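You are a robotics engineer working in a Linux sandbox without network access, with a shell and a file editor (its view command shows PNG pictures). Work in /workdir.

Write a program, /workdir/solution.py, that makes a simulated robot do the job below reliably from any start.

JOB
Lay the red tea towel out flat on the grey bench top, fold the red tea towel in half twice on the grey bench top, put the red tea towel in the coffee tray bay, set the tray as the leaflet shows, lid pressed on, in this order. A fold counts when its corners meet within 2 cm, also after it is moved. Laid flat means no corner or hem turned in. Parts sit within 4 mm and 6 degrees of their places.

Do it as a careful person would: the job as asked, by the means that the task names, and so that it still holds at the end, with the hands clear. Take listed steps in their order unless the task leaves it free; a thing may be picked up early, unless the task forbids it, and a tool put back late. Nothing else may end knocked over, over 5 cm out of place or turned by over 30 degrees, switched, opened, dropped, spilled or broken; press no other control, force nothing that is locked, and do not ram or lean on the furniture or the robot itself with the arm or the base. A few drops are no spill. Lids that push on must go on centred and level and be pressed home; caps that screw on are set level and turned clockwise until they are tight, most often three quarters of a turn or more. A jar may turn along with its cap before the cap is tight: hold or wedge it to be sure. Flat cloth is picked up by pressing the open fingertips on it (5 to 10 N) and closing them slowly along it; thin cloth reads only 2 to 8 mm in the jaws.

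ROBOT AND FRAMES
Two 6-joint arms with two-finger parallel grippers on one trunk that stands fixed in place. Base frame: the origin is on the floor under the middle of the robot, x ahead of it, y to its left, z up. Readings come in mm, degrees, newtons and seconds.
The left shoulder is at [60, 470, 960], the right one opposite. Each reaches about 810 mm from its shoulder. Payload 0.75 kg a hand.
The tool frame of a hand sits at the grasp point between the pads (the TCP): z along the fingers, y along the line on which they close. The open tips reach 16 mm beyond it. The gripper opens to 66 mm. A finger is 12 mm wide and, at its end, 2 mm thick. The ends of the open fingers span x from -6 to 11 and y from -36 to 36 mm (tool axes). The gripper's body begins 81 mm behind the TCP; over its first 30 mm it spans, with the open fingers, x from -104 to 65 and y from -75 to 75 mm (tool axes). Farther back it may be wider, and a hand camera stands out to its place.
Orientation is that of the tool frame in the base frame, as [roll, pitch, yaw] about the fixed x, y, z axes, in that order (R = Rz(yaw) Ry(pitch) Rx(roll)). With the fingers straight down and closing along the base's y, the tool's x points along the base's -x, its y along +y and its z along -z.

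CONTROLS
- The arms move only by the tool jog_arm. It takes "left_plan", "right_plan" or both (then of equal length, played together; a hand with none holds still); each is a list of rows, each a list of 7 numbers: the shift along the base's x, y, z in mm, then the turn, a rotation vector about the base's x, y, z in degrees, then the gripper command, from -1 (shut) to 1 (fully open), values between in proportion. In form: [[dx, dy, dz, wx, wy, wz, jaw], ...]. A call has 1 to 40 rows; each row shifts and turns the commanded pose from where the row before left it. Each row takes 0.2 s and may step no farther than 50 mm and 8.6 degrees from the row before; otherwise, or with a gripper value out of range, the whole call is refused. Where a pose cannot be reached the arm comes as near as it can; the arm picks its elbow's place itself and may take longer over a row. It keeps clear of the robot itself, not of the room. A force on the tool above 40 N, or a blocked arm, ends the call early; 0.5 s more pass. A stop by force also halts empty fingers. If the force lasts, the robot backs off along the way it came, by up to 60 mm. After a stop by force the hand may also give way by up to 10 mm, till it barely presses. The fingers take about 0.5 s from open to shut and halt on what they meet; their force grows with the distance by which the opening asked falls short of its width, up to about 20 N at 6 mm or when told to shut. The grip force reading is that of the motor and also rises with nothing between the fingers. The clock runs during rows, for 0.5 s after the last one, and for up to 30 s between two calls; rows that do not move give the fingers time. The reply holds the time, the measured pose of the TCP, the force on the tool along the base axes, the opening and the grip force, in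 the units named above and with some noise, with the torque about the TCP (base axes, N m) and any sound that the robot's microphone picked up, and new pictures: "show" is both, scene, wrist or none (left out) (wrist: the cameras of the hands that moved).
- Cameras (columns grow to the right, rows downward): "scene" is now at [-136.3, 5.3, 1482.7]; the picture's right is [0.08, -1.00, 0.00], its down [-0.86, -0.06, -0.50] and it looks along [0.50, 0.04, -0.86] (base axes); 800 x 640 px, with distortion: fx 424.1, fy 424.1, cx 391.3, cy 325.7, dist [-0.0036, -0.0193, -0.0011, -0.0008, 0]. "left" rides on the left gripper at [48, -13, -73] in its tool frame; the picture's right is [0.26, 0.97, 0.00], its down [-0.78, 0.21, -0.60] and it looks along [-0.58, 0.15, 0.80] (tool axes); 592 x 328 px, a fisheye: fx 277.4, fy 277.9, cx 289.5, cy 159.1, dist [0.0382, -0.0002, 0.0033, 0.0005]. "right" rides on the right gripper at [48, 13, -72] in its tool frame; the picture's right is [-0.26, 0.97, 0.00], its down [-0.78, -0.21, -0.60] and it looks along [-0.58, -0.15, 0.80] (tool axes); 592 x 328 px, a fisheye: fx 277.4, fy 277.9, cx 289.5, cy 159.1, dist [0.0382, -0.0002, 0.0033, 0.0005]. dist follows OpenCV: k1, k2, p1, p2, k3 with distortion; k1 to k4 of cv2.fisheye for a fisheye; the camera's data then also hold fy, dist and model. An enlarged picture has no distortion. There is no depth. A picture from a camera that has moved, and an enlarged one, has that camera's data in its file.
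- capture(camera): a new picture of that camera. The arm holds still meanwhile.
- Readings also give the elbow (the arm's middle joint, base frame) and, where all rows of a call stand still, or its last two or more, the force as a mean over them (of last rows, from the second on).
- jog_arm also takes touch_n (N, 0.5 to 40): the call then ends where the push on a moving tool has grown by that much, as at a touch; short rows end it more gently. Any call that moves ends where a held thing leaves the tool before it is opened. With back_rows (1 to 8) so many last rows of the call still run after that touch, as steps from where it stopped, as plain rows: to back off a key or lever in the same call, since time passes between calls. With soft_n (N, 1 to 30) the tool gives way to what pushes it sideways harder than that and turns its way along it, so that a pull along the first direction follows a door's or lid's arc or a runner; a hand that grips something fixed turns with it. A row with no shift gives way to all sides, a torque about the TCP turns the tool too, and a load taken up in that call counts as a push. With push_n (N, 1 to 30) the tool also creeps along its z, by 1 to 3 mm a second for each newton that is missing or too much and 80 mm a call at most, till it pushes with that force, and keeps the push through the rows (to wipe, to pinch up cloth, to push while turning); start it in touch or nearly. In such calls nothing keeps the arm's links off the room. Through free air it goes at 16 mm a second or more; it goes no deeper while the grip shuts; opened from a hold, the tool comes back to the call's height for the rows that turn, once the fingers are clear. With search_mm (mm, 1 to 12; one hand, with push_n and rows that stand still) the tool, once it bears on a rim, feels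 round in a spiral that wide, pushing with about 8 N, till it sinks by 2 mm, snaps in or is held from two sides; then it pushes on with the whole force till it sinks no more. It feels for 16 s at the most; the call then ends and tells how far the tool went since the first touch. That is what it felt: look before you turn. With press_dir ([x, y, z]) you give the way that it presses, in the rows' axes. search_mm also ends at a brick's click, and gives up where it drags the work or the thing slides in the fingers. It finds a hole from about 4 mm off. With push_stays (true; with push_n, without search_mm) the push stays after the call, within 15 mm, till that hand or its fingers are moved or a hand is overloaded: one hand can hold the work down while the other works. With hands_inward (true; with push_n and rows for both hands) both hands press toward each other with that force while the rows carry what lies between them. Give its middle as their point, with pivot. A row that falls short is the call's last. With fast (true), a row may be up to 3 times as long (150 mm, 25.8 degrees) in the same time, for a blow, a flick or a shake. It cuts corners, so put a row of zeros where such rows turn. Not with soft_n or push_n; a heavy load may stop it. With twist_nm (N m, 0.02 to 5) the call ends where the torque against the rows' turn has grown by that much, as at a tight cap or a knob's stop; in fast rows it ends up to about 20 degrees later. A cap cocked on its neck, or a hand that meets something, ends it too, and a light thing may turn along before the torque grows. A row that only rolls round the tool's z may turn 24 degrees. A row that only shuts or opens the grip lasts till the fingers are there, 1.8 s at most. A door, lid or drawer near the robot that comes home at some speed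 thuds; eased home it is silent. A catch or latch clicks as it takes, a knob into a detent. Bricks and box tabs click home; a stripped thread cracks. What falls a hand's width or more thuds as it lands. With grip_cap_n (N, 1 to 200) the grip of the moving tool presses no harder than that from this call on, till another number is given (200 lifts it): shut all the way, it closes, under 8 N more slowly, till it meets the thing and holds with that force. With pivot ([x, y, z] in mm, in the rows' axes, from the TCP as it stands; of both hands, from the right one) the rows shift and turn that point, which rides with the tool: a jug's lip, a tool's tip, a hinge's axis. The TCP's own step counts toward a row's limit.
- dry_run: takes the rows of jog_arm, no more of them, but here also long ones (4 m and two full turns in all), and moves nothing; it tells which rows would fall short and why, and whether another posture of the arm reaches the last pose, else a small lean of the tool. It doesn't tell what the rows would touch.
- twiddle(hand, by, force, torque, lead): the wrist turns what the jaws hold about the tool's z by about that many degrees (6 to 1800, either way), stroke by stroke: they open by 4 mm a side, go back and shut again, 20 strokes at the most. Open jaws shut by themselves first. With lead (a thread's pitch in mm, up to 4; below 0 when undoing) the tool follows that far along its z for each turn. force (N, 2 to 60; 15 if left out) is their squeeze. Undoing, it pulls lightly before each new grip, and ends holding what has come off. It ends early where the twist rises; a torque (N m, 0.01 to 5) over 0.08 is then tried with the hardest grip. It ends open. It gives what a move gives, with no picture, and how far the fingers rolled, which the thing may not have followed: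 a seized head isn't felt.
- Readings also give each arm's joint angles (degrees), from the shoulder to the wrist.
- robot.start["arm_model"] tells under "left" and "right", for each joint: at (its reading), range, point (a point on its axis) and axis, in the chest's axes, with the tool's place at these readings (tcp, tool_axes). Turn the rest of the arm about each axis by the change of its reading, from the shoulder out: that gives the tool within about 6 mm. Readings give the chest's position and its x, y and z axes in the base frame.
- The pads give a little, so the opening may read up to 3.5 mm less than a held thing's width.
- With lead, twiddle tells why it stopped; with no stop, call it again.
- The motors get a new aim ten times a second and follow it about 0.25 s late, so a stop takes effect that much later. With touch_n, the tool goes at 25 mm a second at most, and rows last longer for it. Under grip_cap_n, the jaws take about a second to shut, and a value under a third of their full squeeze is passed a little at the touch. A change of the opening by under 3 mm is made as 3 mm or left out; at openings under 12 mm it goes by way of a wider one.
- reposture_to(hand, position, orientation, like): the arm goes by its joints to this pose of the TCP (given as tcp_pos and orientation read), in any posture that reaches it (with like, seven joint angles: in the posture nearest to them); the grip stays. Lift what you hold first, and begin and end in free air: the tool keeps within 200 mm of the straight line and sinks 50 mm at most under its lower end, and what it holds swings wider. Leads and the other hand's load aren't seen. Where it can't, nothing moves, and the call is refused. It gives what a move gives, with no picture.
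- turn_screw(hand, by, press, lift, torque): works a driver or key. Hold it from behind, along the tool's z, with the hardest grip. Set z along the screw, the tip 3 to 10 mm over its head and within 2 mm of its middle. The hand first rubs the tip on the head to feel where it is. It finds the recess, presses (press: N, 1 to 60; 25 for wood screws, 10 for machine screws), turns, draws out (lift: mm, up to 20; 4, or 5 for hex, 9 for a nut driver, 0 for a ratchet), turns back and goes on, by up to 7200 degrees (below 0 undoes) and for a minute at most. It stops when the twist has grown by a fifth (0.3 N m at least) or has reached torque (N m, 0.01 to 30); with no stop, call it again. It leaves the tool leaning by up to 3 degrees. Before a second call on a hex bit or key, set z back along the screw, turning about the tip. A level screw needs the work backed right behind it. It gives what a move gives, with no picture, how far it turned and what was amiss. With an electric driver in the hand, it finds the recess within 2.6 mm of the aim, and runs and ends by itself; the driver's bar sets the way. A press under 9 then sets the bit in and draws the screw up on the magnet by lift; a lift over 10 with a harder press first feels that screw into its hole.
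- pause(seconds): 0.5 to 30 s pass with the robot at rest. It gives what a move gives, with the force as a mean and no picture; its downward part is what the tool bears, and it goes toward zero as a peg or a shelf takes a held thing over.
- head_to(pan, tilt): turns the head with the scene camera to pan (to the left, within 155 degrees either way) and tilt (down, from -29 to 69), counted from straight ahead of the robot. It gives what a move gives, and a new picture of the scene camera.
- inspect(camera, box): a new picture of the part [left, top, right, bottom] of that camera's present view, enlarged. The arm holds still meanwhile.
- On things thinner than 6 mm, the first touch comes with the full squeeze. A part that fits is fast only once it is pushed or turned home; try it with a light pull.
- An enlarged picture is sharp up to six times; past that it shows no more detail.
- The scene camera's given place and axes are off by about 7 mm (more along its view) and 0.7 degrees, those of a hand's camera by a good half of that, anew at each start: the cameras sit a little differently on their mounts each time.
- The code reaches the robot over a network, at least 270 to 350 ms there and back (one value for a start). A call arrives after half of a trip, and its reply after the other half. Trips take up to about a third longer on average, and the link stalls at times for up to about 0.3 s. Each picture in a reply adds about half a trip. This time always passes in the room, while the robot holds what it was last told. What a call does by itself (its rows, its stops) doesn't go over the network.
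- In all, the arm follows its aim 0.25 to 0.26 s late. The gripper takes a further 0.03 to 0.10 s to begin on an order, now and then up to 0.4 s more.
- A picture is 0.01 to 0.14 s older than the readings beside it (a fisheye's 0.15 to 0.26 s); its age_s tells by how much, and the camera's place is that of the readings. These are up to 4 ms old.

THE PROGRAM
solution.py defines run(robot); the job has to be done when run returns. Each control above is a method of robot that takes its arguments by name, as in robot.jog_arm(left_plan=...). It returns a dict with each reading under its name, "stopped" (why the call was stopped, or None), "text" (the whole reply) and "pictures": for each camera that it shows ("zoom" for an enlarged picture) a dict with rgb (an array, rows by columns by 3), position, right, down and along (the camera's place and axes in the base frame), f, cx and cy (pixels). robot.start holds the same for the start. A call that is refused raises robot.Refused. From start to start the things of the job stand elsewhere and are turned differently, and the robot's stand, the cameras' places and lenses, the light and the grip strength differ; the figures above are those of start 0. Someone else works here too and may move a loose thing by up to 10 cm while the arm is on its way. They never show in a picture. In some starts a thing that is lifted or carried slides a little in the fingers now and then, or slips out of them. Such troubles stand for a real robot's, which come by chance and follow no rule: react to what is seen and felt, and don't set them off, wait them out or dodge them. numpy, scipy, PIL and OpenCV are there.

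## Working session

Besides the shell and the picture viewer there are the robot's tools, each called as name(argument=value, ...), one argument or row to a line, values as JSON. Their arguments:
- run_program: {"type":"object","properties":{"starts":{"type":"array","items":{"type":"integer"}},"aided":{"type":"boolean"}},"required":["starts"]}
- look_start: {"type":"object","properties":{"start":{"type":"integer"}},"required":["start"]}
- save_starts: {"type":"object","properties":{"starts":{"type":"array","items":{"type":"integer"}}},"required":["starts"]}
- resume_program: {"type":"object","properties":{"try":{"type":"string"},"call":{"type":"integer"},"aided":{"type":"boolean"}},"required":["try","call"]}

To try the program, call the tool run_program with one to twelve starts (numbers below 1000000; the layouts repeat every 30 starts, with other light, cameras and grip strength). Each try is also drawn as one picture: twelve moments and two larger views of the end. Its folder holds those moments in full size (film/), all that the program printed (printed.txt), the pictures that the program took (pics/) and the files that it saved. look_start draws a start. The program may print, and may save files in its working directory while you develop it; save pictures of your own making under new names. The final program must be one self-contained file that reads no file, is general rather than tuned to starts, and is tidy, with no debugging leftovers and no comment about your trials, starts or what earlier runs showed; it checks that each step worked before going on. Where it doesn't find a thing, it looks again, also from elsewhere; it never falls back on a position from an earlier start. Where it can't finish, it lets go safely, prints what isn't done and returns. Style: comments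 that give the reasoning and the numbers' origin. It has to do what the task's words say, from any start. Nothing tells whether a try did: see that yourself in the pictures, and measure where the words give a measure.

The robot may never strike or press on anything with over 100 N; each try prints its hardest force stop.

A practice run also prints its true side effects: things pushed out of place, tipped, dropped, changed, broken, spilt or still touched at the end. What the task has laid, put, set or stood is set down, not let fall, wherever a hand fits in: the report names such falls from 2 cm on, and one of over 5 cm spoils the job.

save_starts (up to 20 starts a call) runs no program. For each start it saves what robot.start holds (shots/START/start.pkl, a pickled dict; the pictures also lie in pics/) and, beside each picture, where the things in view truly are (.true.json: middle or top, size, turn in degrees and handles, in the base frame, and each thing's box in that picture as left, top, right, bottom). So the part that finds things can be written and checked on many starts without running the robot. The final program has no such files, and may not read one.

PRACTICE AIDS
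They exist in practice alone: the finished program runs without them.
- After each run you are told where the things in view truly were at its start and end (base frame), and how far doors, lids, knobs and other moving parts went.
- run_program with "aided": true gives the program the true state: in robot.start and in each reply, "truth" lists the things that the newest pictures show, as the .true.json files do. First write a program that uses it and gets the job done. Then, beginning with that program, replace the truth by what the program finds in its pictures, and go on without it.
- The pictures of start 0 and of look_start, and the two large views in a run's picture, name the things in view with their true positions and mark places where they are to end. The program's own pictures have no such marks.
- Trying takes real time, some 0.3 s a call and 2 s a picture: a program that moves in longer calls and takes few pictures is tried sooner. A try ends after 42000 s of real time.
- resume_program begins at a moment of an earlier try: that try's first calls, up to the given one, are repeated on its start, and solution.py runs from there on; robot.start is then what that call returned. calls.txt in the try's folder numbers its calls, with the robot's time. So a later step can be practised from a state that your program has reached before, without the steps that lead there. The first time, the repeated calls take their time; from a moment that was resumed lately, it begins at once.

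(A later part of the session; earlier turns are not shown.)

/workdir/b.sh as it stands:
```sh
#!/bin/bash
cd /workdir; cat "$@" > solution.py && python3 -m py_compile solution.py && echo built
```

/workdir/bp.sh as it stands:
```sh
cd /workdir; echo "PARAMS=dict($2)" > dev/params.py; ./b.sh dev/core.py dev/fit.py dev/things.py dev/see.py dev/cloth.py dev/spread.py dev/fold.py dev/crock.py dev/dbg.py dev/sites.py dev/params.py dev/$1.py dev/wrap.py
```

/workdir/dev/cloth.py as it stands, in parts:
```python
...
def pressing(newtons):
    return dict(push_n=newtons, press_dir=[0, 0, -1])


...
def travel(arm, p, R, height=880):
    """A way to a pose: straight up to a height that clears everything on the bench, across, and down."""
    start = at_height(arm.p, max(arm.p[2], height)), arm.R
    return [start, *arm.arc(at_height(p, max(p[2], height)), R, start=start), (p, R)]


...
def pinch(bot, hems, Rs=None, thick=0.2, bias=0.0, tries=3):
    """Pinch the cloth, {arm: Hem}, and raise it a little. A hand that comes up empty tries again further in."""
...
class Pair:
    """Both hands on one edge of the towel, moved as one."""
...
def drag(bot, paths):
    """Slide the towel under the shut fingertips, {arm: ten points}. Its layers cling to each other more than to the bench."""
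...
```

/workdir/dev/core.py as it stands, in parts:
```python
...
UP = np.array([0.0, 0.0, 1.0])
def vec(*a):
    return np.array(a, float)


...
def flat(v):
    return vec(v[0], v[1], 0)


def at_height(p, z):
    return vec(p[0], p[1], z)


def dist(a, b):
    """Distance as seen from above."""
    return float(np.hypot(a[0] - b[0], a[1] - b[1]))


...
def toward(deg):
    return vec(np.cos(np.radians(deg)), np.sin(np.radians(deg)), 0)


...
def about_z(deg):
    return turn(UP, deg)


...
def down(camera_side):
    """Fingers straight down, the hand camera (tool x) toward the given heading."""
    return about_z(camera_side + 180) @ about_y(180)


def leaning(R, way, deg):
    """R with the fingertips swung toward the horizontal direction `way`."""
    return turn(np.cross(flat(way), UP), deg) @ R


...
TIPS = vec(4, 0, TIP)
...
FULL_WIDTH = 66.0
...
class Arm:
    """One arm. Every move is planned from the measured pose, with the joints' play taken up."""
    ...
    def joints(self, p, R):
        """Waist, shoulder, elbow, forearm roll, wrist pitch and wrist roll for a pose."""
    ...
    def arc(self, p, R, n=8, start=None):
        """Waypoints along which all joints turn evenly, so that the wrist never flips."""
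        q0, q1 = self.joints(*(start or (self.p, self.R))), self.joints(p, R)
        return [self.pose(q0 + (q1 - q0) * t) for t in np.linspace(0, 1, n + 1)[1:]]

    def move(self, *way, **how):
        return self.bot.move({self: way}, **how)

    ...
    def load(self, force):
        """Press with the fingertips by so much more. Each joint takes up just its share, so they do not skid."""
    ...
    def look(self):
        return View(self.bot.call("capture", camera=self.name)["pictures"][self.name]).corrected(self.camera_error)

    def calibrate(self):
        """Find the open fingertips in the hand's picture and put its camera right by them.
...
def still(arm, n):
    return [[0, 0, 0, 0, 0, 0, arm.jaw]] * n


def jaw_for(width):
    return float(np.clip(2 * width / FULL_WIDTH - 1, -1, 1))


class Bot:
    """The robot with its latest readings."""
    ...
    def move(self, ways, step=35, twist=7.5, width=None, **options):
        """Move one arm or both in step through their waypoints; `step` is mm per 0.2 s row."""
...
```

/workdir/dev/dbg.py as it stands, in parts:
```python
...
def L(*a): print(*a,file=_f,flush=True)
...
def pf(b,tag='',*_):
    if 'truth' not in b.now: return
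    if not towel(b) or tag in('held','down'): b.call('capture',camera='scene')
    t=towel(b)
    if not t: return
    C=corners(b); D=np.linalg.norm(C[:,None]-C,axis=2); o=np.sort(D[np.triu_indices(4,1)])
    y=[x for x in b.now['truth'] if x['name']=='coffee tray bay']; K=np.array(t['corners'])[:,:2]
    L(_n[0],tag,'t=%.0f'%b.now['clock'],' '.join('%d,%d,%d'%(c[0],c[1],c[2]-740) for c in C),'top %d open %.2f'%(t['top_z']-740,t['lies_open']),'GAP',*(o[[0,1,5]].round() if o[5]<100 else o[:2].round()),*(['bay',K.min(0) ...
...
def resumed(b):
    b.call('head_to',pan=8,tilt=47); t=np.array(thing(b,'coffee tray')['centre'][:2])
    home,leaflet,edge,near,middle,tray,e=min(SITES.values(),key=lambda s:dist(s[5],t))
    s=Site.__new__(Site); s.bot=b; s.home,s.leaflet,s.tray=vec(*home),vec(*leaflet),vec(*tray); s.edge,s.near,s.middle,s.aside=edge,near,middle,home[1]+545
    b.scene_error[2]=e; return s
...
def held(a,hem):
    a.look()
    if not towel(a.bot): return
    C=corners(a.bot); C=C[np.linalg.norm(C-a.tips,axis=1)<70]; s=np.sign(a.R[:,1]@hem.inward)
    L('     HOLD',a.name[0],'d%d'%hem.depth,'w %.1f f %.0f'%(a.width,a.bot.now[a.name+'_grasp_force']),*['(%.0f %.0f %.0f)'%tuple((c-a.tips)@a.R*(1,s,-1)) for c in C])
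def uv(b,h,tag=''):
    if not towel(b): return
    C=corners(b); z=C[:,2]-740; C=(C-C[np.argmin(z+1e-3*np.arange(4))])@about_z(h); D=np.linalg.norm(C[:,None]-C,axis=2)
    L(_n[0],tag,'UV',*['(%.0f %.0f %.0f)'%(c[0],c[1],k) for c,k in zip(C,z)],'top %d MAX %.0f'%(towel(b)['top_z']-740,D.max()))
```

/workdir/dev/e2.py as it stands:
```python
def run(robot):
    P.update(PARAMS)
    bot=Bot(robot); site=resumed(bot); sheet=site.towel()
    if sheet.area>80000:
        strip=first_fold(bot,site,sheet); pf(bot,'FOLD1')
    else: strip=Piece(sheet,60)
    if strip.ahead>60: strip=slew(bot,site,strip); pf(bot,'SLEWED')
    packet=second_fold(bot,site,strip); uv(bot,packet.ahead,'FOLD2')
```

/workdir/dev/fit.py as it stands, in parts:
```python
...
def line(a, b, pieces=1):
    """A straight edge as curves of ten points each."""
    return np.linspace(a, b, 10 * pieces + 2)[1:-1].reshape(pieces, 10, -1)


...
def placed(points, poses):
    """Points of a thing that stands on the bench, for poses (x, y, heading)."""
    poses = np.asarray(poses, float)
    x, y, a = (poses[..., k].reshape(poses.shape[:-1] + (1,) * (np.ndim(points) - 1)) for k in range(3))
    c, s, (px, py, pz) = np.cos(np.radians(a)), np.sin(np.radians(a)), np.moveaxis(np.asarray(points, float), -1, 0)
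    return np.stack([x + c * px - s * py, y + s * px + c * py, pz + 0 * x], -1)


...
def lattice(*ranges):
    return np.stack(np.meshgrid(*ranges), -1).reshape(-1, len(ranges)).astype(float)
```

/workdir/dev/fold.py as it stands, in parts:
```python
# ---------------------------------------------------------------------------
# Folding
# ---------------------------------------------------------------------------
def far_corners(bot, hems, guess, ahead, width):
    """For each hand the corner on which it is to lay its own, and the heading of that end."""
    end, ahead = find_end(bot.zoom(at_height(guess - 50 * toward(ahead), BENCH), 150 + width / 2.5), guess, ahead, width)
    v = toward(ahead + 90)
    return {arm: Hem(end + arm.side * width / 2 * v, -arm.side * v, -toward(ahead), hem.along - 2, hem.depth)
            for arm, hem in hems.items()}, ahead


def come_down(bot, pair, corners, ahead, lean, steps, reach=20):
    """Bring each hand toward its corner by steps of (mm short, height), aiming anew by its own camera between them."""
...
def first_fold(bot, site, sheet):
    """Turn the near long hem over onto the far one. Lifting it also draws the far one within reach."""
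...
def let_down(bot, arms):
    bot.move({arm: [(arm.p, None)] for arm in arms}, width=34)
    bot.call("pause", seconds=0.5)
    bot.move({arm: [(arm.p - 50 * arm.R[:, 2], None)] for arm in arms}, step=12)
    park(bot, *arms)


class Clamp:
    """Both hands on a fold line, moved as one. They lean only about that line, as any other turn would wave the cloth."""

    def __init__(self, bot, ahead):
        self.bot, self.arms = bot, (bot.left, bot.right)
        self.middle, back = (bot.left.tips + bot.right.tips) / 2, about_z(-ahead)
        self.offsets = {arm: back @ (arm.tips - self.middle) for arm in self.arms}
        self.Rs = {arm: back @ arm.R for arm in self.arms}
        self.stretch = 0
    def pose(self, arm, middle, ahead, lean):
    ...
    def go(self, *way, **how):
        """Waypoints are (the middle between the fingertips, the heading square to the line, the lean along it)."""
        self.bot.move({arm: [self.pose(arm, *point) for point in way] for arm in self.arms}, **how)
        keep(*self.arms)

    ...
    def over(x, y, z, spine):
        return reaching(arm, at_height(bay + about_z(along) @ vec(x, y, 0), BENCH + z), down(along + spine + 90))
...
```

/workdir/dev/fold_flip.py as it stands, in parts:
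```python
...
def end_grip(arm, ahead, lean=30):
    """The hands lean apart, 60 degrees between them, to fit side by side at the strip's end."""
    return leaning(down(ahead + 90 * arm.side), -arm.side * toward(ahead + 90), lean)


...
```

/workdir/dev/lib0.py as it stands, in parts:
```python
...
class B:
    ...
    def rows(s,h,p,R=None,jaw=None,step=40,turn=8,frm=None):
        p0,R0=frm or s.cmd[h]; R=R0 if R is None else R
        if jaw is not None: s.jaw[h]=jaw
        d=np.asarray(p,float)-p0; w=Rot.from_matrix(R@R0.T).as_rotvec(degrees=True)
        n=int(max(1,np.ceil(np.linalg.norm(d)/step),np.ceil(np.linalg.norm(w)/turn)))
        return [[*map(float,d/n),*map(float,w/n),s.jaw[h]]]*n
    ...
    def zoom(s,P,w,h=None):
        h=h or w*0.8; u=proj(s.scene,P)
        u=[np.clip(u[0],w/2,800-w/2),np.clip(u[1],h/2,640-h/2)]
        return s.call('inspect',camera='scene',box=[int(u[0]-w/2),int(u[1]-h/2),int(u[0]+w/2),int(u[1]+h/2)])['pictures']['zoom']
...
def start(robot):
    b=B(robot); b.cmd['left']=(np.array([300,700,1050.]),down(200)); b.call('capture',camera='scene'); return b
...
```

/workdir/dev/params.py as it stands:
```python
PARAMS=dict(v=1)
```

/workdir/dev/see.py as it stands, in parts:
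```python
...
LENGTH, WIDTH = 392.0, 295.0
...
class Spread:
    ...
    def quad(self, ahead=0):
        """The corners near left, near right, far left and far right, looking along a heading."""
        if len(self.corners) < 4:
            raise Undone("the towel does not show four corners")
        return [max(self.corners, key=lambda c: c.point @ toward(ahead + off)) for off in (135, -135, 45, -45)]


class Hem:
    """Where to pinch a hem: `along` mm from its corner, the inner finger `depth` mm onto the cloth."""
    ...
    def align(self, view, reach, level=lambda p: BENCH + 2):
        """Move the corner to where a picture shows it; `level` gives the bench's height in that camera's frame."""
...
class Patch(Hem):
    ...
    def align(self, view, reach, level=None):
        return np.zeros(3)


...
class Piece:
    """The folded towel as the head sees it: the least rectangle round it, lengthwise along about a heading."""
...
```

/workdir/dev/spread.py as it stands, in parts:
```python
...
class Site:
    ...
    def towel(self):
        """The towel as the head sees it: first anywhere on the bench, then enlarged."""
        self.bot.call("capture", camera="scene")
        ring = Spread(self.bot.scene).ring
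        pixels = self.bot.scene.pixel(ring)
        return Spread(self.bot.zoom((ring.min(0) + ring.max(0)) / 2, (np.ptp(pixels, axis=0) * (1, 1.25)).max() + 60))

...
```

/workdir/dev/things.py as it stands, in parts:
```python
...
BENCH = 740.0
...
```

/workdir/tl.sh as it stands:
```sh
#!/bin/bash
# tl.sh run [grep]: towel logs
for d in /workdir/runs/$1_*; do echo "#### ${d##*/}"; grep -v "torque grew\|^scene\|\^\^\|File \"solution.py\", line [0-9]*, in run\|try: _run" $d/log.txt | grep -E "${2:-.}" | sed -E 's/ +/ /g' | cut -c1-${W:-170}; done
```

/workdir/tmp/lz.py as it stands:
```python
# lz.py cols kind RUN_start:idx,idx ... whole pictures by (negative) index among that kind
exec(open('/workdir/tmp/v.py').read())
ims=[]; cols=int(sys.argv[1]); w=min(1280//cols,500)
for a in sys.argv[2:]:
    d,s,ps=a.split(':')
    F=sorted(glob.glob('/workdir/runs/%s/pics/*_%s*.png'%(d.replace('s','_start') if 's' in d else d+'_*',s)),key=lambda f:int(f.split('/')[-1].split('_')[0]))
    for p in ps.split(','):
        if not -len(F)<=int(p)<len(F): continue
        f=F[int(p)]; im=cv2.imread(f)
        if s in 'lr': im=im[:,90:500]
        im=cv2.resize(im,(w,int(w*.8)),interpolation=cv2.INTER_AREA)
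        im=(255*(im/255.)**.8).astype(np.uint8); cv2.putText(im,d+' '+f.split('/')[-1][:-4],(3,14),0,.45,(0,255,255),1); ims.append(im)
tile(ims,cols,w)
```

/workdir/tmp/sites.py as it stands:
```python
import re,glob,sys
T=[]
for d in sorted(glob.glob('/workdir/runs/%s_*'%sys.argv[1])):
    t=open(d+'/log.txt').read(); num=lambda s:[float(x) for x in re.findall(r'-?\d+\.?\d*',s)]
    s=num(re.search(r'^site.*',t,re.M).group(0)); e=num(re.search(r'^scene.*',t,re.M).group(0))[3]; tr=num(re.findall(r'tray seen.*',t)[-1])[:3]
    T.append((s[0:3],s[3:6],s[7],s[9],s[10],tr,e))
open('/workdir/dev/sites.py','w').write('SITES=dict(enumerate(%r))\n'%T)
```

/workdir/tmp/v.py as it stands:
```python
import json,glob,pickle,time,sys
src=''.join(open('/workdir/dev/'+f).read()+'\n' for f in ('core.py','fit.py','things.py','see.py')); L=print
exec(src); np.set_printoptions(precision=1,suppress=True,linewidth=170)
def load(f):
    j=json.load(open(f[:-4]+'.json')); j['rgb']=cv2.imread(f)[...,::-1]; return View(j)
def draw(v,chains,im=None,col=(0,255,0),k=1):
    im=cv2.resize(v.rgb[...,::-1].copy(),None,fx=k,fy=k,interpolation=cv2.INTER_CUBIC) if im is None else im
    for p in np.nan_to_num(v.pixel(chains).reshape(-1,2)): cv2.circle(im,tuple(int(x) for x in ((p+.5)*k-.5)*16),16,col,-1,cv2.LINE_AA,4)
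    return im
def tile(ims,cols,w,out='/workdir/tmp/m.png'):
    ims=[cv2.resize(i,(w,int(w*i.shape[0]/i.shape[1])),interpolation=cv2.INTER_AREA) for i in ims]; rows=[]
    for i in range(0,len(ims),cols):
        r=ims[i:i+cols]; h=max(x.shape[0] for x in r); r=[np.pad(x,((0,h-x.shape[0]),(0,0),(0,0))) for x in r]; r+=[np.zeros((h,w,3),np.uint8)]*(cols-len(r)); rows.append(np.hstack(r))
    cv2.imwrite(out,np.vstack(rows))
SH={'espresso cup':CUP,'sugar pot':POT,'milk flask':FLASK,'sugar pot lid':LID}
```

```bash
cd /workdir && sed -n '/^def first_fold/,/^def slew/p' dev/fold_flip.py | tail -42; cat dev/sites.py; W=150 ./tl.sh 151 'FOLD1|^site'
```

```text
    return Piece(site.towel(), ahead + 90)


def end_grip(arm, ahead, lean=30):
    """The hands lean apart, 60 degrees between them, to fit side by side at the strip's end."""
    return leaning(down(ahead + 90 * arm.side), -arm.side * toward(ahead + 90), lean)


def end_pinch(arm, corner, ahead):
    """Only a pinch 25 to 28 mm deep turns both layers' hems up alike; deeper, the lower one buckles and falls behind."""
    return Hem(corner, -arm.side * toward(ahead + 90), toward(ahead), 24 if arm.side < 0 else 28, 24)


def end_grips(bot, spot, ahead):
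    """The left hand leans away from its own shoulder, and so less where that would straighten its wrist."""
    for lean in range(30, 15, -2):
        R = end_grip(bot.left, ahead, lean)
        if bot.left.joints(at_height(spot, BENCH) - R @ TIPS, R)[4] > 15:
            break
    return {bot.left: R, bot.right: end_grip(bot.right, ahead, 60 - lean)}


def strip_place(bot, site):
    """The near end and the heading with most room for the strip, which has to point between leaflet and tray."""
    leaflet = placed(line((0, -210, 0), (0, 210, 0), 3)[:, :, :].reshape(-1, 3), site.leaflet)
    tray = placed(line((-128, -185, 0), (128, -185, 0), 3).reshape(-1, 3), site.tray)

    def room(place):
        near, ahead = vec(*place[:2], 0), place[2]
        local = abs((np.vstack([leaflet, tray]) - near - LENGTH / 2 * toward(ahead)) @ about_z(ahead))[:, :2] - (LENGTH / 2, WIDTH / 4)
        gaps = [np.where(local.max(1) > 0, np.hypot(*local.clip(0).T), local.max(1)).min()]
        for arm in (bot.left, bot.right):
            hem, R = end_pinch(arm, near + arm.side * WIDTH / 4 * toward(ahead + 90), ahead), end_grip(arm, ahead)
            tips = at_height(hem.spot, BENCH)
            gaps += [hem.corner[0] - site.edge, 10 + clearance(arm, tips - R @ TIPS, R, FULL_WIDTH, [], site.leaflet),
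                     (680 if arm is bot.left else 590) - dist(tips, arm.shoulder)]
        return min(*gaps, 35) - 0.25 * abs(ahead - 30) - 0.05 * dist(near, (345, 0))
    best = max(lattice(range(320, 421, 10), range(-70, 141, 10), range(20, 56, 5)), key=room); L('   place',best,'%.0f'%room(best))
    return vec(*best[:2], 0), best[2]


def slew(bot, site, strip):
SITES=dict(enumerate([([397.7, -90.1, -0.2], [615.7, -168.5, -1.3], 219.0, 271.0, 0.0, [391.4, 463.1, -1.6], 6.3), ([441.8, -8.3, -0.6], [671.5, -110.6, -0.7], 221.0, 290.0, 27.0, [435.8, 513.6, -4.4], 9.6), ([387.0, -103.5, -0.4], [611.2, -222.1, -2.3], 210.0, 266.0, 0.0, [385.2, 428.7, -2.1], -2.8), ([399.2, -152.8, 0.0], [623.9, -240.4, -1.4], 224.0, 279.0, -19.0, [423.3, 383.5, 5.2], 5.0), ([448.5, -90.9, 0.5], [679.2, -185.5, -1.7], 225.0, 290.0, 0.0, [445.7, 463.0, -1.1], -5.5), ([453.4, -46.6, -0.2], [672.9, -124.7, -1.2], 231.0, 290.0, 0.0, [455.4, 502.2, 1.2], -4.5), ([443.6, 7.5, 0.2], [661.4, -71.6, -0.5], 221.0, 290.0, 42.0, [450.1, 555.7, 3.4], 1.6), ([396.2, 4.7, 0.2], [615.2, -74.9, -0.4], 218.0, 270.0, 40.0, [393.6, 552.5, 0.0], 7.2), ([440.8, -97.5, 0.2], [666.7, -189.5, 1.2], 218.0, 290.0, 0.0, [435.8, 440.3, -3.2], -8.5), ([506.4, -3.3, 0.6], [735.8, -82.3, -0.2], 285.0, 310.0, 32.0, [498.3, 536.7, -2.1], 24.2), ([449.5, -50.4, 0.2], [673.2, -128.1, -1.1], 229.0, 290.0, 0.0, [456.4, 495.1, 1.1], -3.4), ([427.5, -98.8, -0.3], [642.5, -181.4, -1.1], 205.0, 290.0, 0.0, [421.4, 431.2, -4.2], -15.1)]))
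#### 151_start32
site [397.7 -90.1 -0.2] [ 615.7 -168.5 -1.3] 0.47 edge 219 aside 545 near 271 middle 0
232 FOLD1 t=440 506,182,1 486,-207,1 481,-208,3 507,177,2 top 12 open 0.51 GAP 5.0 5.0
473 FOLD1 t=906 507,-188,1 507,196,1 503,194,3 502,-193,1 top 10 open 0.52 GAP 5.0 7.0
#### 151_start34
site [441.8 -8.3 -0.6] [ 671.5 -110.6 -0.7] 0.44 edge 221 aside 545 near 290 middle 27
229 FOLD1 t=404 498,210,1 501,-178,1 432,-164,18 425,207,27 top 27 open 0.52 GAP 72.0 78.0
655 FOLD1 t=1166 488,209,1 499,-172,1 429,-169,6 408,206,5 top 16 open 0.51 GAP 70.0 80.0
#### 151_start35
site [ 387. -103.5 -0.4] [ 611.2 -222.1 -2.3] 0.43 edge 210 aside 545 near 266 middle 0
245 FOLD1 t=449 514,200,17 474,-186,3 482,-188,1 507,193,11 top 17 open 0.51 GAP 8.0 12.0
#### 151_start37
site [ 399.2 -152.8 0. ] [ 623.9 -240.4 -1.4] 0.46 edge 224 aside 545 near 279 middle -19
221 FOLD1 t=423 497,175,1 499,-218,1 494,-212,8 491,163,3 top 13 open 0.52 GAP 10.0 14.0
#### 151_start39
site [448.5 -90.9 0.5] [ 679.2 -185.5 -1.7] 0.48 edge 225 aside 545 near 290 middle 0
244 FOLD1 t=474 467,213,1 480,-183,9 430,-184,13 402,203,16 top 21 open 0.46 GAP 50.0 67.0
499 FOLD1 t=974 499,-191,1 500,201,1 418,200,8 430,-180,16 top 16 open 0.52 GAP 71.0 82.0
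#### 151_start40
site [453.4 -46.6 -0.2] [ 672.9 -124.7 -1.2] 0.45 edge 231 aside 545 near 290 middle 0
367 FOLD1 t=720 479,184,36 444,-188,4 502,-192,18 498,188,13 top 40 open 0.52 GAP 30.0 60.0
#### 151_start42
site [443.6 7.5 0.2] [661.4 -71.6 -0.5] 0.53 edge 221 aside 545 near 290 middle 42
306 FOLD1 t=582 494,-173,12 492,212,4 500,208,1 492,-176,12 top 12 open 0.52 GAP 4.0 9.0
#### 151_start44
site [396.2 4.7 0.2] [615.2 -74.9 -0.4] 0.47 edge 218 aside 545 near 270 middle 40
372 FOLD1 t=710 493,229,9 511,-154,13 519,-160,3 497,227,1 top 13 open 0.51 GAP 9.0 14.0
#### 151_start45
site [440.8 -97.5 0.2] [ 666.7 -189.5 1.2] 0.51 edge 218 aside 545 near 290 middle 0
347 FOLD1 t=652 503,-192,6 479,201,2 481,199,1 510,-186,6 top 12 open 0.51 GAP 3.0 9.0
574 FOLD1 t=1085 518,-201,1 499,190,1 498,197,1 508,-181,14 top 14 open 0.52 GAP 7.0 26.0
#### 151_start46
site [506.4 -3.3 0.6] [735.8 -82.3 -0.2] 0.45 edge 285 aside 545 near 310 middle 32
#### 151_start47
site [449.5 -50.4 0.2] [ 673.2 -128.1 -1.1] 0.42 edge 229 aside 545 near 290 middle 0
167 FOLD1 t=314 497,175,7 479,-196,17 495,-214,15 515,172,1 top 17 open 0.51 GAP 19.0 24.0
#### 151_start48
site [427.5 -98.8 -0.3] [ 642.5 -181.4 -1.1] 0.53 edge 205 aside 545 near 290 middle 0
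```

View /workdir/runs/134_start9/film.png

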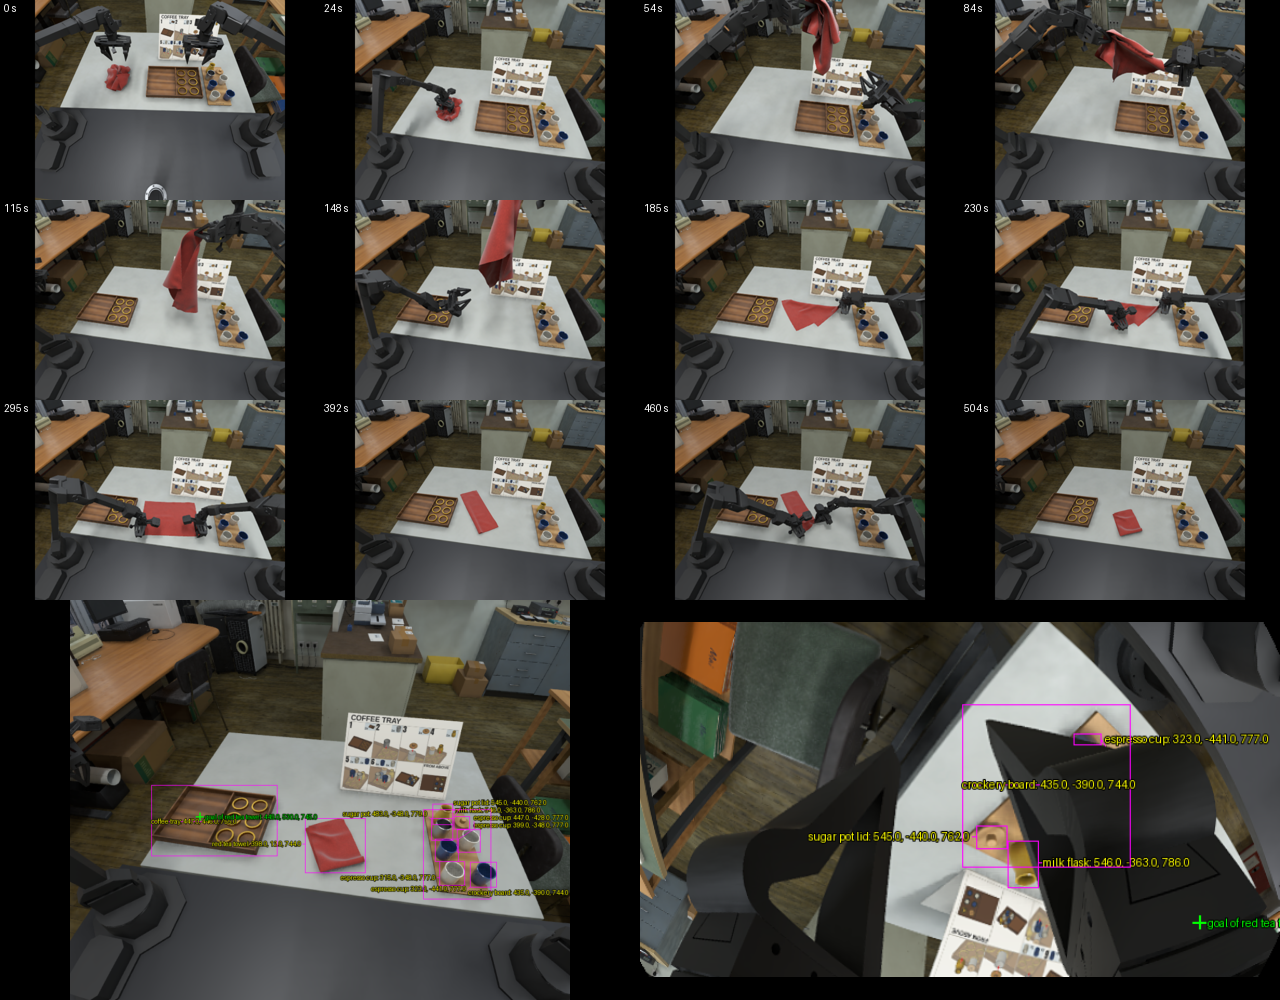

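```bash
cd /workdir && cp dev/fold.py dev/fold_margin.py && cat > tmp/k.py <<'E'
exec(open('/workdir/dev/core.py').read())
np.set_printoptions(precision=0,suppress=True,linewidth=170)
class B: now={'left_gripper_width':66,'right_gripper_width':66}
l,r=Arm(B,'left'),Arm(B,'right')
for tips,ahead in (((390,-70),30),((350,0),30),((420,-120),25),((380,-40),45),((330,40),45),((300,-70),45)):
  tips=vec(*tips,742)
  for cam in (90,-90):
    R=leaning(down(ahead+cam),toward(ahead+90),12)
    print(tips,ahead,cam,*[r.joints(tips-Q@TIPS,Q)[3:] for Q in [leaning(R,toward(ahead),a) for a in (0,15,25,35,50)]])
E
python3 tmp/k.py; python3 - <<'E'
import pickle
s=pickle.load(open('/workdir/shots/0/start.pkl','rb'))
print(s['arm_model']['right'])
E
```

```text
[390. -70. 742.] 30 90 [15. 53. 97.] [15. 29. 93.] [17. 13. 90.] [177.   4. -70.] [-169.   29.  -85.]
[390. -70. 742.] 30 -90 [ 14.  53. -82.] [ 14.  29. -85.] [ 15.  13. -87.] [-173.    3.  100.] [-167.   29.   93.]
[350.   0. 742.] 30 90 [ 13.  56. 107.] [  8.  32. 109.] [ -2.  17. 118.] [ -75.    6. -170.] [-146.   25. -100.]
[350.   0. 742.] 30 -90 [ 13.  57. -72.] [  7.  33. -70.] [ -4.  17. -60.] [-71.   7.   6.] [-144.   25.   78.]
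[ 420. -120.  742.] 25 90 [15. 51. 94.] [17. 27. 90.] [25. 11. 81.] [168.   6. -64.] [-173.   31.  -83.]
[ 420. -120.  742.] 25 -90 [ 15.  51. -85.] [ 16.  27. -88.] [ 22.  11. -95.] [174.   6. 111.] [-171.   31.   96.]
[380. -40. 742.] 45 90 [14. 60. 86.] [19. 36. 78.] [32. 20. 63.] [88. 10.  6.] [160.  26. -69.]
[380. -40. 742.] 45 -90 [ 14.  60. -93.] [  19.   36. -101.] [  31.   20. -115.] [  88.    9. -173.] [163.  26. 109.]
[330.  40. 742.] 45 90 [13. 66. 97.] [13. 39. 93.] [15. 22. 90.] [29.  6. 73.] [-176.   20.  -83.]
[330.  40. 742.] 45 -90 [ 13.  66. -82.] [ 13.  39. -86.] [ 14.  22. -88.] [ 23.   6. -99.] [-173.   19.   95.]
[300. -70. 742.] 45 90 [16. 47. 87.] [24. 24. 77.] [51. 10. 48.] [152.  12. -54.] [176.  37. -79.]
[300. -70. 742.] 45 -90 [ 16.  47. -92.] [  23.   24. -101.] [  48.    9. -128.] [155.  11. 125.] [178.  37. 101.]
{'at': [-25.87, 1.89, 0.0, 93.39, -0.03, 86.33, -25.77], 'range': [[-175.0, 175.0], [-104.0, 70.0], [0.0, 0.0], [2.0, 178.0], [-175.0, 175.0], [-105.0, 126.0], [-175.0, 175.0]], 'point': [[60.0, -470.0, -48.1], [60.0, -470.0, 0.0], [60.0, -470.0, 0.0], [122.5, -500.3, 297.9], [301.7, -587.2, 279.5], [391.3, -630.6, 270.2], [388.6, -629.4, 165.5]], 'axis': [[0.0, 0.0, 1.0], [0.4363, 0.8998, 0.0], [0.0, 0.0, 0.0], [0.4363, 0.8998, 0.0], [0.896, -0.4344, -0.0921], [0.4362, 0.8998, -0.0004], [-0.0255, 0.0119, -0.9996]], 'slides': [False, False, False, False, False, False, False], 'tcp': [386.2, -628.2, 70.6], 'tool_axes': [[-0.9997, 0.0023, 0.0247], [0.0026, 0.9999, 0.0118], [-0.0247, 0.0119, -0.9996]]}
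```

```bash
cd /workdir && cat > tmp/k.py <<'E'
exec(open('/workdir/dev/core.py').read())
np.set_printoptions(precision=0,suppress=True,linewidth=170)
class B: now={'left_gripper_width':66,'right_gripper_width':66}
l,r=Arm(B,'left'),Arm(B,'right')
for tips,ahead in (((390,-70),30),((350,0),30),((420,-120),25),((380,-40),45),((330,40),45),((300,-70),45),((380,30),25)):
  tips=vec(*tips,742)
  for cam in (90,):
    R=leaning(down(ahead+cam),toward(ahead+90),28)
    print(tips,ahead,cam,*[r.joints(tips-Q@TIPS,Q)[3:] for Q in [leaning(R,toward(ahead),a) for a in (0,20,35,45)]],'L',*[l.joints(tips+113*toward(ahead+90)-Q@TIPS,Q)[3:] for Q in [leaning(down(ahead+90),toward(ahead-90),a) for a in (10,20)]])
for tips,ahead in (((490,-60),10),((480,0),10),((450,0),30),((430,20),45)):
  tips=vec(*tips,765)
  R=leaning(down(ahead+90),toward(ahead+90),28);S=leaning(down(ahead+90),toward(ahead-90),15)
  print(tips,ahead,*[r.joints(tips-Q@TIPS,Q)[1:] for Q in [leaning(R,toward(ahead),a) for a in (-22,-35)]],'L',*[l.joints(tips+113*toward(ahead+90)-Q@TIPS,Q)[1:] for Q in [leaning(S,toward(ahead),a) for a in (-22,-35)]])
E
python3 tmp/k.py; grep -n "def clearance" -A32 dev/crock.py; grep -n "HAND_\|BODY\|def hand" -A8 dev/crock.py | head -50
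```

```text
[390. -70. 742.] 30 90 [36. 52. 76.] [61. 28. 43.] [112.  23. -14.] [141.  31. -46.] L [-0. 42.  2.] [-2. 26.  3.]
[350.   0. 742.] 30 90 [35. 51. 86.] [55. 24. 58.] [120.  16. -12.] [156.  25. -51.] L [-1. 31.  3.] [-3. 15.  6.]
[ 420. -120.  742.] 25 90 [37. 51. 73.] [64. 28. 38.] [114.  25. -18.] [140.  33. -47.] L [-2. 54.  9.] [-5. 36. 12.]
[380. -40. 742.] 45 90 [32. 63. 71.] [51. 39. 43.] [86. 30.  2.] [112.  33. -29.] L [  5.  39. -20.] [ 15.  24. -32.]
[330.  40. 742.] 45 90 [31. 64. 82.] [47. 35. 57.] [86. 23. 11.] [122.  26. -28.] L [  7.  26. -24.] [ 31.  13. -49.]
[300. -70. 742.] 45 90 [38. 50. 65.] [67. 30. 28.] [111.  29. -23.] [133.  38. -49.] L [  7.  39. -33.] [ 23.  26. -49.]
[380.  30. 742.] 25 90 [32. 54. 95.] [44. 25. 75.] [108.  10.   5.] [162.  18. -52.] L [-5. 31. 19.] [-21.  16.  35.]
[490. -60. 765.] 10 [ 80.  12.  34.  96. 118.] [ 82.  12.  40. 105. 123.] L [ 68.  33. -26.  84.  45.] [ 80.  12. -35. 101.  39.]
[480.   0. 765.] 10 [ 80.  12.  35.  93. 123.] [ 82.  12.  41. 102. 127.] L [ 55.  59. -27.  74.  55.] [ 66.  41. -33.  91.  51.]
[450.   0. 765.] 30 [ 80.  12.  32. 103. 108.] [ 82.  12.  36. 112. 114.] L [ 41.  89. -34.  50.  42.] [ 46.  83. -44.  61.  48.]
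[430.  20. 765.] 45 [ 80.  12.  29. 108.  98.] [ 82.  12.  31. 118. 104.] L [ 33. 105. -41.  35.  33.] [ 36. 103. -57.  44.  48.]
16:def clearance(arm, p, R, width, items, leaflet):
17-    """The least gap between the hand and the crockery, the leaflet, or the robot's own platform and turntable."""
18-    balls = hand_balls(width)
19-    centres = p + balls[:, :3] @ R.T
20-    sheet = (centres - at_height(leaflet, BENCH)) @ about_z(leaflet[2])
21-    gaps = [np.maximum(centres[:, 0] - PLATFORM[0], centres[:, 2] - PLATFORM[1]),
22-            np.hypot(*(centres - arm.shoulder)[:, :2].T) - 125,
23-            np.maximum(sheet @ np.cross(LEAFLET_SLOPE, vec(0, 1, 0)), abs(sheet[:, 1]) - 210)]
24-    for item in items:
25-        above = (centres - item.top) @ item.axis
26-        aside = np.linalg.norm(np.cross(centres - item.top, item.axis), axis=1) - item.shape.radius
27-        gaps.append(np.where(above > 0, np.hypot(above, aside.clip(0)), aside))
28-    return float((np.min(gaps, 0) - balls[:, 3]).min())
29-
30-
31-def grip_pose(item, side, lean):
32-    """The fingers on either side of a thing's top, leaning toward the camera's side so that it looks straight in."""
33-    R = turn(np.cross(UP, item.axis), item.tilt) @ leaning(down(side), toward(side), lean)
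34-    half = GRIPS[item.shape][0] / 2
35-    return item.top - half * item.axis - R @ (TIPS - vec(0, 0, half)), R
36-
37-
38-def plan_grip(arm, item, goal, others, leaflet):
39-    """One lean for both taking and setting down, and the camera's side for each, leaving the most room."""
40-    def choices(thing, lean, width):
41-        for off in (-100, -80, -60, -40, -20, 20, 40, 60, 80, 100):
42-            side = arm.bearing(thing.top) + off
43-            p, R = grip_pose(thing, side, lean)
44-            if all(arm.reaches(p + shift, R) for shift in (25 * toward(side - off), 70 * UP)):
45-                yield min(clearance(arm, p, R, width, others, leaflet), 9) - 0.01 * abs(off), side, off
46-    _, width, opening = GRIPS[item.shape]
47-    plans = [(take + put - 0.05 * abs(lean - 20) - (a * b < 0), lean, first, second)
48-             for lean in range(0, 41, 5) for puts in [list(choices(goal, lean, width + 9))]
9:def hand_balls(width):
10-    """Balls (x, y, z, radius) in tool axes that cover the fingers, the body, the camera and its housing."""
11-    fingers = [(4, side * (width / 2 + out), z, r) for side in (-1, 1)
12-               for out, z, r in ((1, 12, 4), (3, -4, 7), (7, -25, 11), (14, -50, 16))]
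13-    return vec(*fingers, (0, 50, -100, 26), (0, -50, -100, 26), (52, 13, -78, 18), (-85, 0, -115, 32), (-45, 0, -110, 28))
14-
15-
16-def clearance(arm, p, R, width, items, leaflet):
17-    """The least gap between the hand and the crockery, the leaflet, or the robot's own platform and turntable."""
```

```bash
cd /workdir && python3 - <<'E'
s=open('dev/fold.py').read(); f=open('dev/fold_flip.py').read()
a=s.index("class Clamp:"); b=s.index("# ---------------------------------------------------------------------------\n# Into the bay")
new='''def end_grip(arm, ahead):
    """The hands lean apart, both with the camera on the left, to fit side by side at the strip's end."""
    return leaning(down(ahead + 90), -arm.side * toward(ahead + 90), 15 if arm.side > 0 else 28)


def strip_place(bot, site):
    """The near end and the heading with most room for the strip, which has to point between leaflet and tray."""
    leaflet = placed(line((0, -210, 0), (0, 210, 0), 3).reshape(-1, 3), site.leaflet)
    tray = placed(line((-128, -185, 0), (128, -185, 0), 3).reshape(-1, 3), site.tray)

    def room(place):
        near, ahead = vec(*place[:2], 0), place[2]
        left, right = near + WIDTH / 4 * toward(ahead + 90), near - WIDTH / 4 * toward(ahead + 90)
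        local = abs((np.vstack([leaflet, tray]) - near - LENGTH / 2 * toward(ahead)) @ about_z(ahead))[:, :2] - (LENGTH / 2, WIDTH / 4)
        gaps = (np.where(local.max(1) > 0, np.hypot(*local.clip(0).T), local.max(1)).min(), left[0] - site.edge, right[0] - 330,
                right[1] - (site.home[1] - 90), 590 - dist(left, bot.left.shoulder), 620 - dist(right, bot.right.shoulder))
        return min(*gaps, 35) - 0.25 * abs(ahead - 38) - 0.05 * dist(near, (345, 0))
    best = max(lattice(range(320, 421, 10), range(-70, 141, 10), range(25, 56, 5)), key=room); L('   place',best,'%.0f'%room(best))
    return vec(*best[:2], 0), best[2]


def slew(bot, site, strip):
    """Turn the strip on the bench until one end points at the robot, where both hands reach it."""
    near, ahead = strip_place(bot, site)
    middle, half = near + LENGTH / 2 * toward(ahead), LENGTH / 2 - 40
    drag(bot, {arm: [strip.middle + t * (middle - strip.middle)    # drawn apart a little, so that it stays smooth
                     + arm.side * (half + 3 * (t > 0)) * toward(strip.ahead + t * (ahead - strip.ahead)) for t in np.linspace(0, 1, 10)]
               for arm in (bot.left, bot.right)})
    return Piece(site.towel(), ahead)


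def scoop(bot, arm, hem, R, entry):
    """Take a corner of several layers by its faces: a finger goes under where the hem is raised, and runs along it."""
    R, opening = leaning(R, hem.inward, 43), 50
    lower = -np.sign(R[2, 1]) * R[:, 1]
    finger = R @ TIPS + opening / 2 * lower

    def at(along, depth, z):
        return at_height(hem.corner + along * hem.leg + depth * hem.inward, z) - finger, R
    arm.move(*travel(arm, *at(20, -25, BENCH + 35)), width=FULL_WIDTH, step=45)
    arm.calibrate()
    f=hem.align(arm.look(), 32)
    arm.go(*at(20, -20, BENCH + 15), width=opening, step=12)
    arm.rows(still(arm, 8), **pressing(3))
    floor = (arm.p + finger)[2]
    g=hem.align(arm.look(), 20, lambda p: floor); L('   scoop shift',f[:2],g[:2],'floor %.0f'%floor)
    arm.move(at(20, -18, floor + 6), at(entry - 10, -12, floor + 5), at(entry, hem.depth, floor + 4), step=8); arm.look(); bot.zoom(arm.tips,130); pf(bot,'under')
    arm.go(*at(hem.along, hem.depth, floor + 4), step=5); arm.look(); bot.zoom(arm.tips,130); pf(bot,'slid')
    widths = np.append(np.linspace(opening, 12, 6), [0, 0, 0])
    arm.rows([[*(less / 2 * lower), 0, 0, 0, jaw_for(width)] for less, width in zip(-np.diff(widths), widths[1:])]); held(arm,hem)


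def second_fold(bot, site, strip):
    """Turn the strip's near end over onto its far one, swinging it round toward straight ahead on the way."""
    arms, was = (bot.left, bot.right), strip.ahead
    left, right = arms
    hems = {arm: Hem(corner.point, -arm.side * strip.v, strip.u, along, depth)
            for arm, corner, (along, depth) in zip(arms, strip.spread.quad(was), ((13, P.get('dl',27)), (24, 22)))}
    hems[left].rise = 45
    pinch(bot, {left: hems[left]}, {left: end_grip(left, was)}, thick=2); L(_n[0],'HELD K')
    scoop(bot, right, hems[right], end_grip(right, was), strip.width - 52); L(_n[0],'HELD 2'); bot.zoom(right.tips,130)
    start, ahead = flat(left.tips + right.tips) / 2, max(0, was - 35)
    pair = Pair(bot, strip.width - sum(hem.along for hem in hems.values()), {arm: end_grip(arm, 0) for arm in arms})
    bot.move({arm: arm.arc(*pair.pose(arm, at_height(start + arm.side * pair.span / 2 * strip.v, BENCH + 55), was, 0)) for arm in arms}, step=10, twist=5); held(right,hems[right]); bot.zoom(right.tips,160)
    u, rise = toward(ahead), LENGTH / 2 - 28
    foot = vec(max(280, site.edge + 25), start[1] - P.get('fy',30), BENCH)
    # The crease of doubled cloth stays where the highest lift puts it, so it is laid back and down before going over.
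    pair.go((at_height((start + foot) / 2, BENCH + 0.7 * rise), (2 * was + ahead) / 3, -7),
            (foot + (rise + 58) * UP, ahead, -13), (foot - 25 * u + (rise + 12) * UP, ahead, -18),
            (foot - 28 * u + (rise - 22) * UP, ahead, -18), step=14)
    corners, ahead = far_corners(bot, hems, foot + LENGTH / 2 * toward(ahead + 12), ahead + 12, strip.width)
    for corner in corners.values():
        corner.depth -= 6
    end, u = sum(corner.grasp for corner in corners.values()) / 2, toward(ahead)
    pair.go(*[(at_height(end - (5 + short * rise) * u, BENCH + height * rise), ahead, -22)
              for short, height in ((0.85, 0.8), (0.55, 0.55))], step=11)
    come_down(bot, pair, corners, ahead, -22, [(52, 55), (24, 38), (9, 24)]); bot.zoom(at_height(end-80*u,750),170); pf(bot,'low'); L('ahead',ahead,bot.left.tips,bot.right.tips); right.look()
    let_down(bot, arms)
    return Piece(site.towel(), ahead)


'''
open('dev/fold.py','w').write(s[:a]+new+s[b:])
open('dev/e2.py','w').write('''def run(robot):
    P.update(PARAMS)
    bot=Bot(robot); site=resumed(bot); sheet=site.towel()
    if sheet.area>80000:
        strip=first_fold(bot,site,sheet); pf(bot,'FOLD1')
    else: strip=Piece(sheet,60)
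    if strip.ahead>60 or strip.middle[0]<400: strip=slew(bot,site,strip); pf(bot,'SLEWED')
    packet=second_fold(bot,site,strip); uv(bot,packet.ahead,'FOLD2')
''')
E
./bp.sh e2 "v=1"
```

```text
built
```

resume_program(
  try="runs/152_start32",
  call=245,
  aided=true,
)

```text
start 32: the program ran to its end; ended at 600 s after 62 calls; force stops 0; side effects: none; picture: runs/158_start32/film.png
truly, at the start (base frame, mm): red tea towel middle [332.0, 327.0, 761.0], its own corners [[353.0, 397.0, 743.0], [428.0, 305.0, 763.0], [341.0, 194.0, 741.0], [248.0, 415.0, 741.0]], 26% lying open; grey bench top top [575.0, 10.0, 740.0], turned -90.0 degrees; coffee tray bay top [395.0, -17.0, 745.0], turned -90.0 degrees; espresso cup middle [280.0, -345.0, 777.0], turned -94.0 degrees; espresso cup middle [364.0, -351.0, 777.0], turned -94.0 degrees; espresso cup middle [275.0, -429.0, 777.0], turned -94.0 degrees; espresso cup middle [345.0, -438.0, 777.0], turned 4.0 degrees; sugar pot middle [448.0, -356.0, 779.0], turned -94.0 degrees; milk flask middle [535.0, -395.0, 786.0], turned 73.0 degrees; sugar pot lid middle [455.0, -427.0, 762.0], turned 178.0 degrees; coffee tray middle [395.0, -100.0, 755.0], turned -90.0 degrees; crockery board middle [397.0, -395.0, 744.0], turned -94.0 degrees; leaflet middle [705.0, -180.0, 873.0], turned -90.0 degrees
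truly, at the end (base frame, mm): red tea towel middle [380.0, 8.0, 750.0], its own corners [[520.0, -11.0, 741.0], [470.0, -29.0, 746.0], [383.0, -16.0, 743.0], [517.0, -15.0, 742.0]], 29% lying open; grey bench top top [575.0, 10.0, 740.0], turned -90.0 degrees; coffee tray bay top [396.0, 535.0, 745.0], turned -91.0 degrees; espresso cup middle [280.0, -345.0, 777.0], turned -94.0 degrees; espresso cup middle [364.0, -351.0, 777.0], turned -94.0 degrees; espresso cup middle [275.0, -429.0, 777.0], turned -94.0 degrees; espresso cup middle [345.0, -438.0, 777.0], turned 4.0 degrees; sugar pot middle [448.0, -356.0, 779.0], turned -94.0 degrees; milk flask middle [535.0, -395.0, 786.0], turned 73.0 degrees; sugar pot lid middle [455.0, -427.0, 762.0], turned 178.0 degrees; coffee tray middle [394.0, 452.0, 755.0], turned -91.0 degrees; crockery board middle [397.0, -395.0, 744.0], turned -94.0 degrees
```

```bash
cd /workdir && ./tl.sh 158; python3 tmp/lz.py 4 158:z:2,3,4,5,6,7,8 158:r:2,3,4,5,6
```

```text
#### 158_start32
 piece [378.7 -26.5] 34 396 x 149 fill 0.946
 place [350. 0. 40.] 34
 piece [496.6 130.6] 42 403 x 148 fill 0.985
13 SLEWED t=510 690,198,1 397,-69,1 393,-66,2 687,193,2 top 12 open 0.53 GAP 5.0 6.0
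 l shift [ -3.9 -16.8] [-2.1 0.8] level 2.6 z 746
23 CLOSE
 HOLD l d27 w 2.3 f 10
26 HELD K
 scoop shift [-22.1 -2.2] [-4.6 5.2] floor 736
35 under t=554 687,198,1 382,-56,1 363,-10,3 684,194,2 top 61 open 0.50 GAP 5.0 50.0
38 slid t=560 687,198,1 389,-56,17 365,-20,15 684,194,2 top 62 open 0.50 GAP 5.0 43.0
 HOLD r d22 w 2.0 f 32 (-16 11 34) (14 15 8)
40 HELD 2
 HOLD r d22 w 2.0 f 32 (-5 1 38) (32 6 -24)
 end 0.40 [393.4 24.7] 32 guess off [-72.5 -16.5]
 aim [23.9 -0.2] [22.8 1.5]
 aim [17.4 9.9] [19. 7.4]
 lean [-20.8 -14.8] [-9. 29.7]
55 low t=588 520,-11,1 453,-39,54 386,-13,5 517,-15,2 top 54 open 0.28 GAP 5.0 86.0
ahead 32.5 [375.6 69.9 763.6] [437.5 -22.6 762.8]
 piece [396.6 15.9] 25 215 x 158 fill 0.945
62 FOLD2 UV (0 0 1) (-53 5 6) (-126 53 3) (-4 -2 2) top 45 MAX 137
```

View /workdir/tmp/m.png

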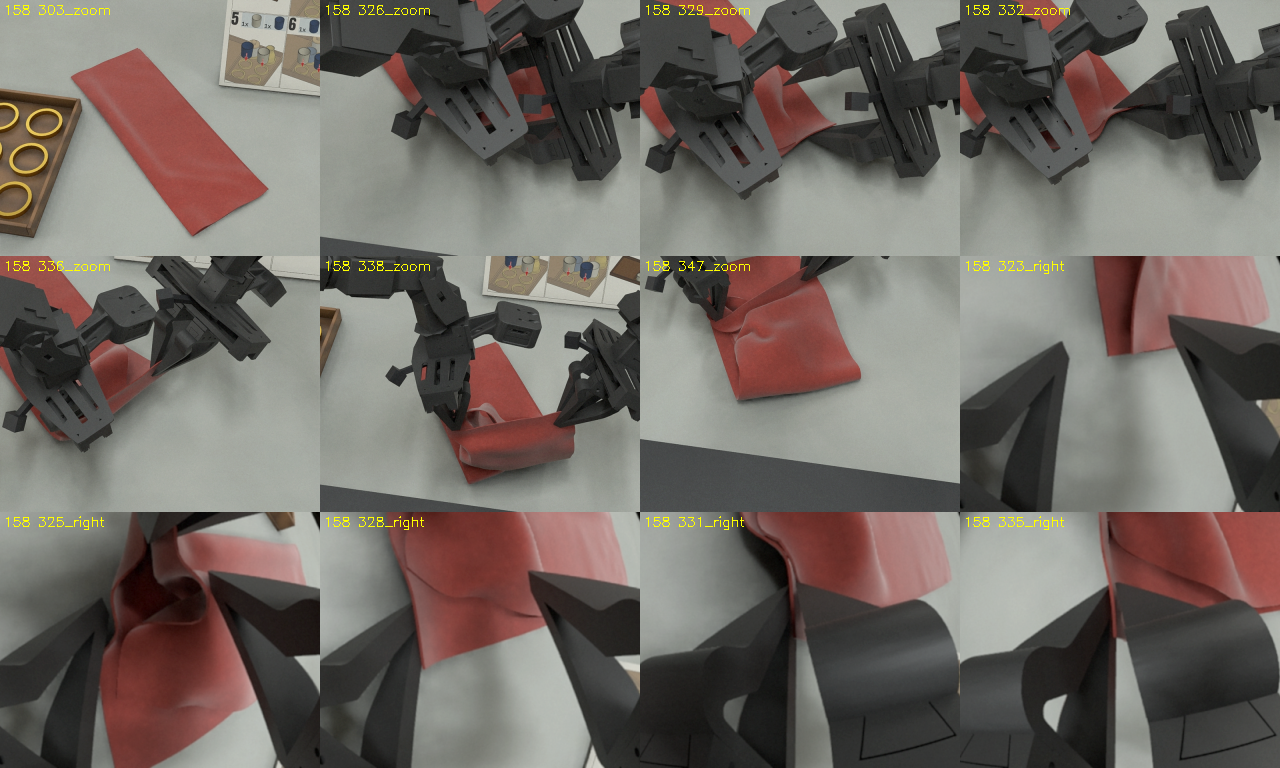

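```bash
cd /workdir && python3 - <<'E'
s=open('dev/fold.py').read()
s=s.replace("15 if arm.side > 0 else 28","20 if arm.side > 0 else 28").replace("((13, P.get('dl',27)), (24, 22))","((P.get('al',3), P.get('dl',26)), (22, 22))").replace("hems[left].rise = 45","hems[left].rise = P.get('up',15)").replace("strip.width - 52)","strip.width - P.get('in',42))")
s=s.replace("L(_n[0],'HELD K')","L(_n[0],'HELD K'); pf(bot,'held')")
open('dev/fold.py','w').write(s)
E
./bp.sh e2 "v=1"
```

```text
built
```

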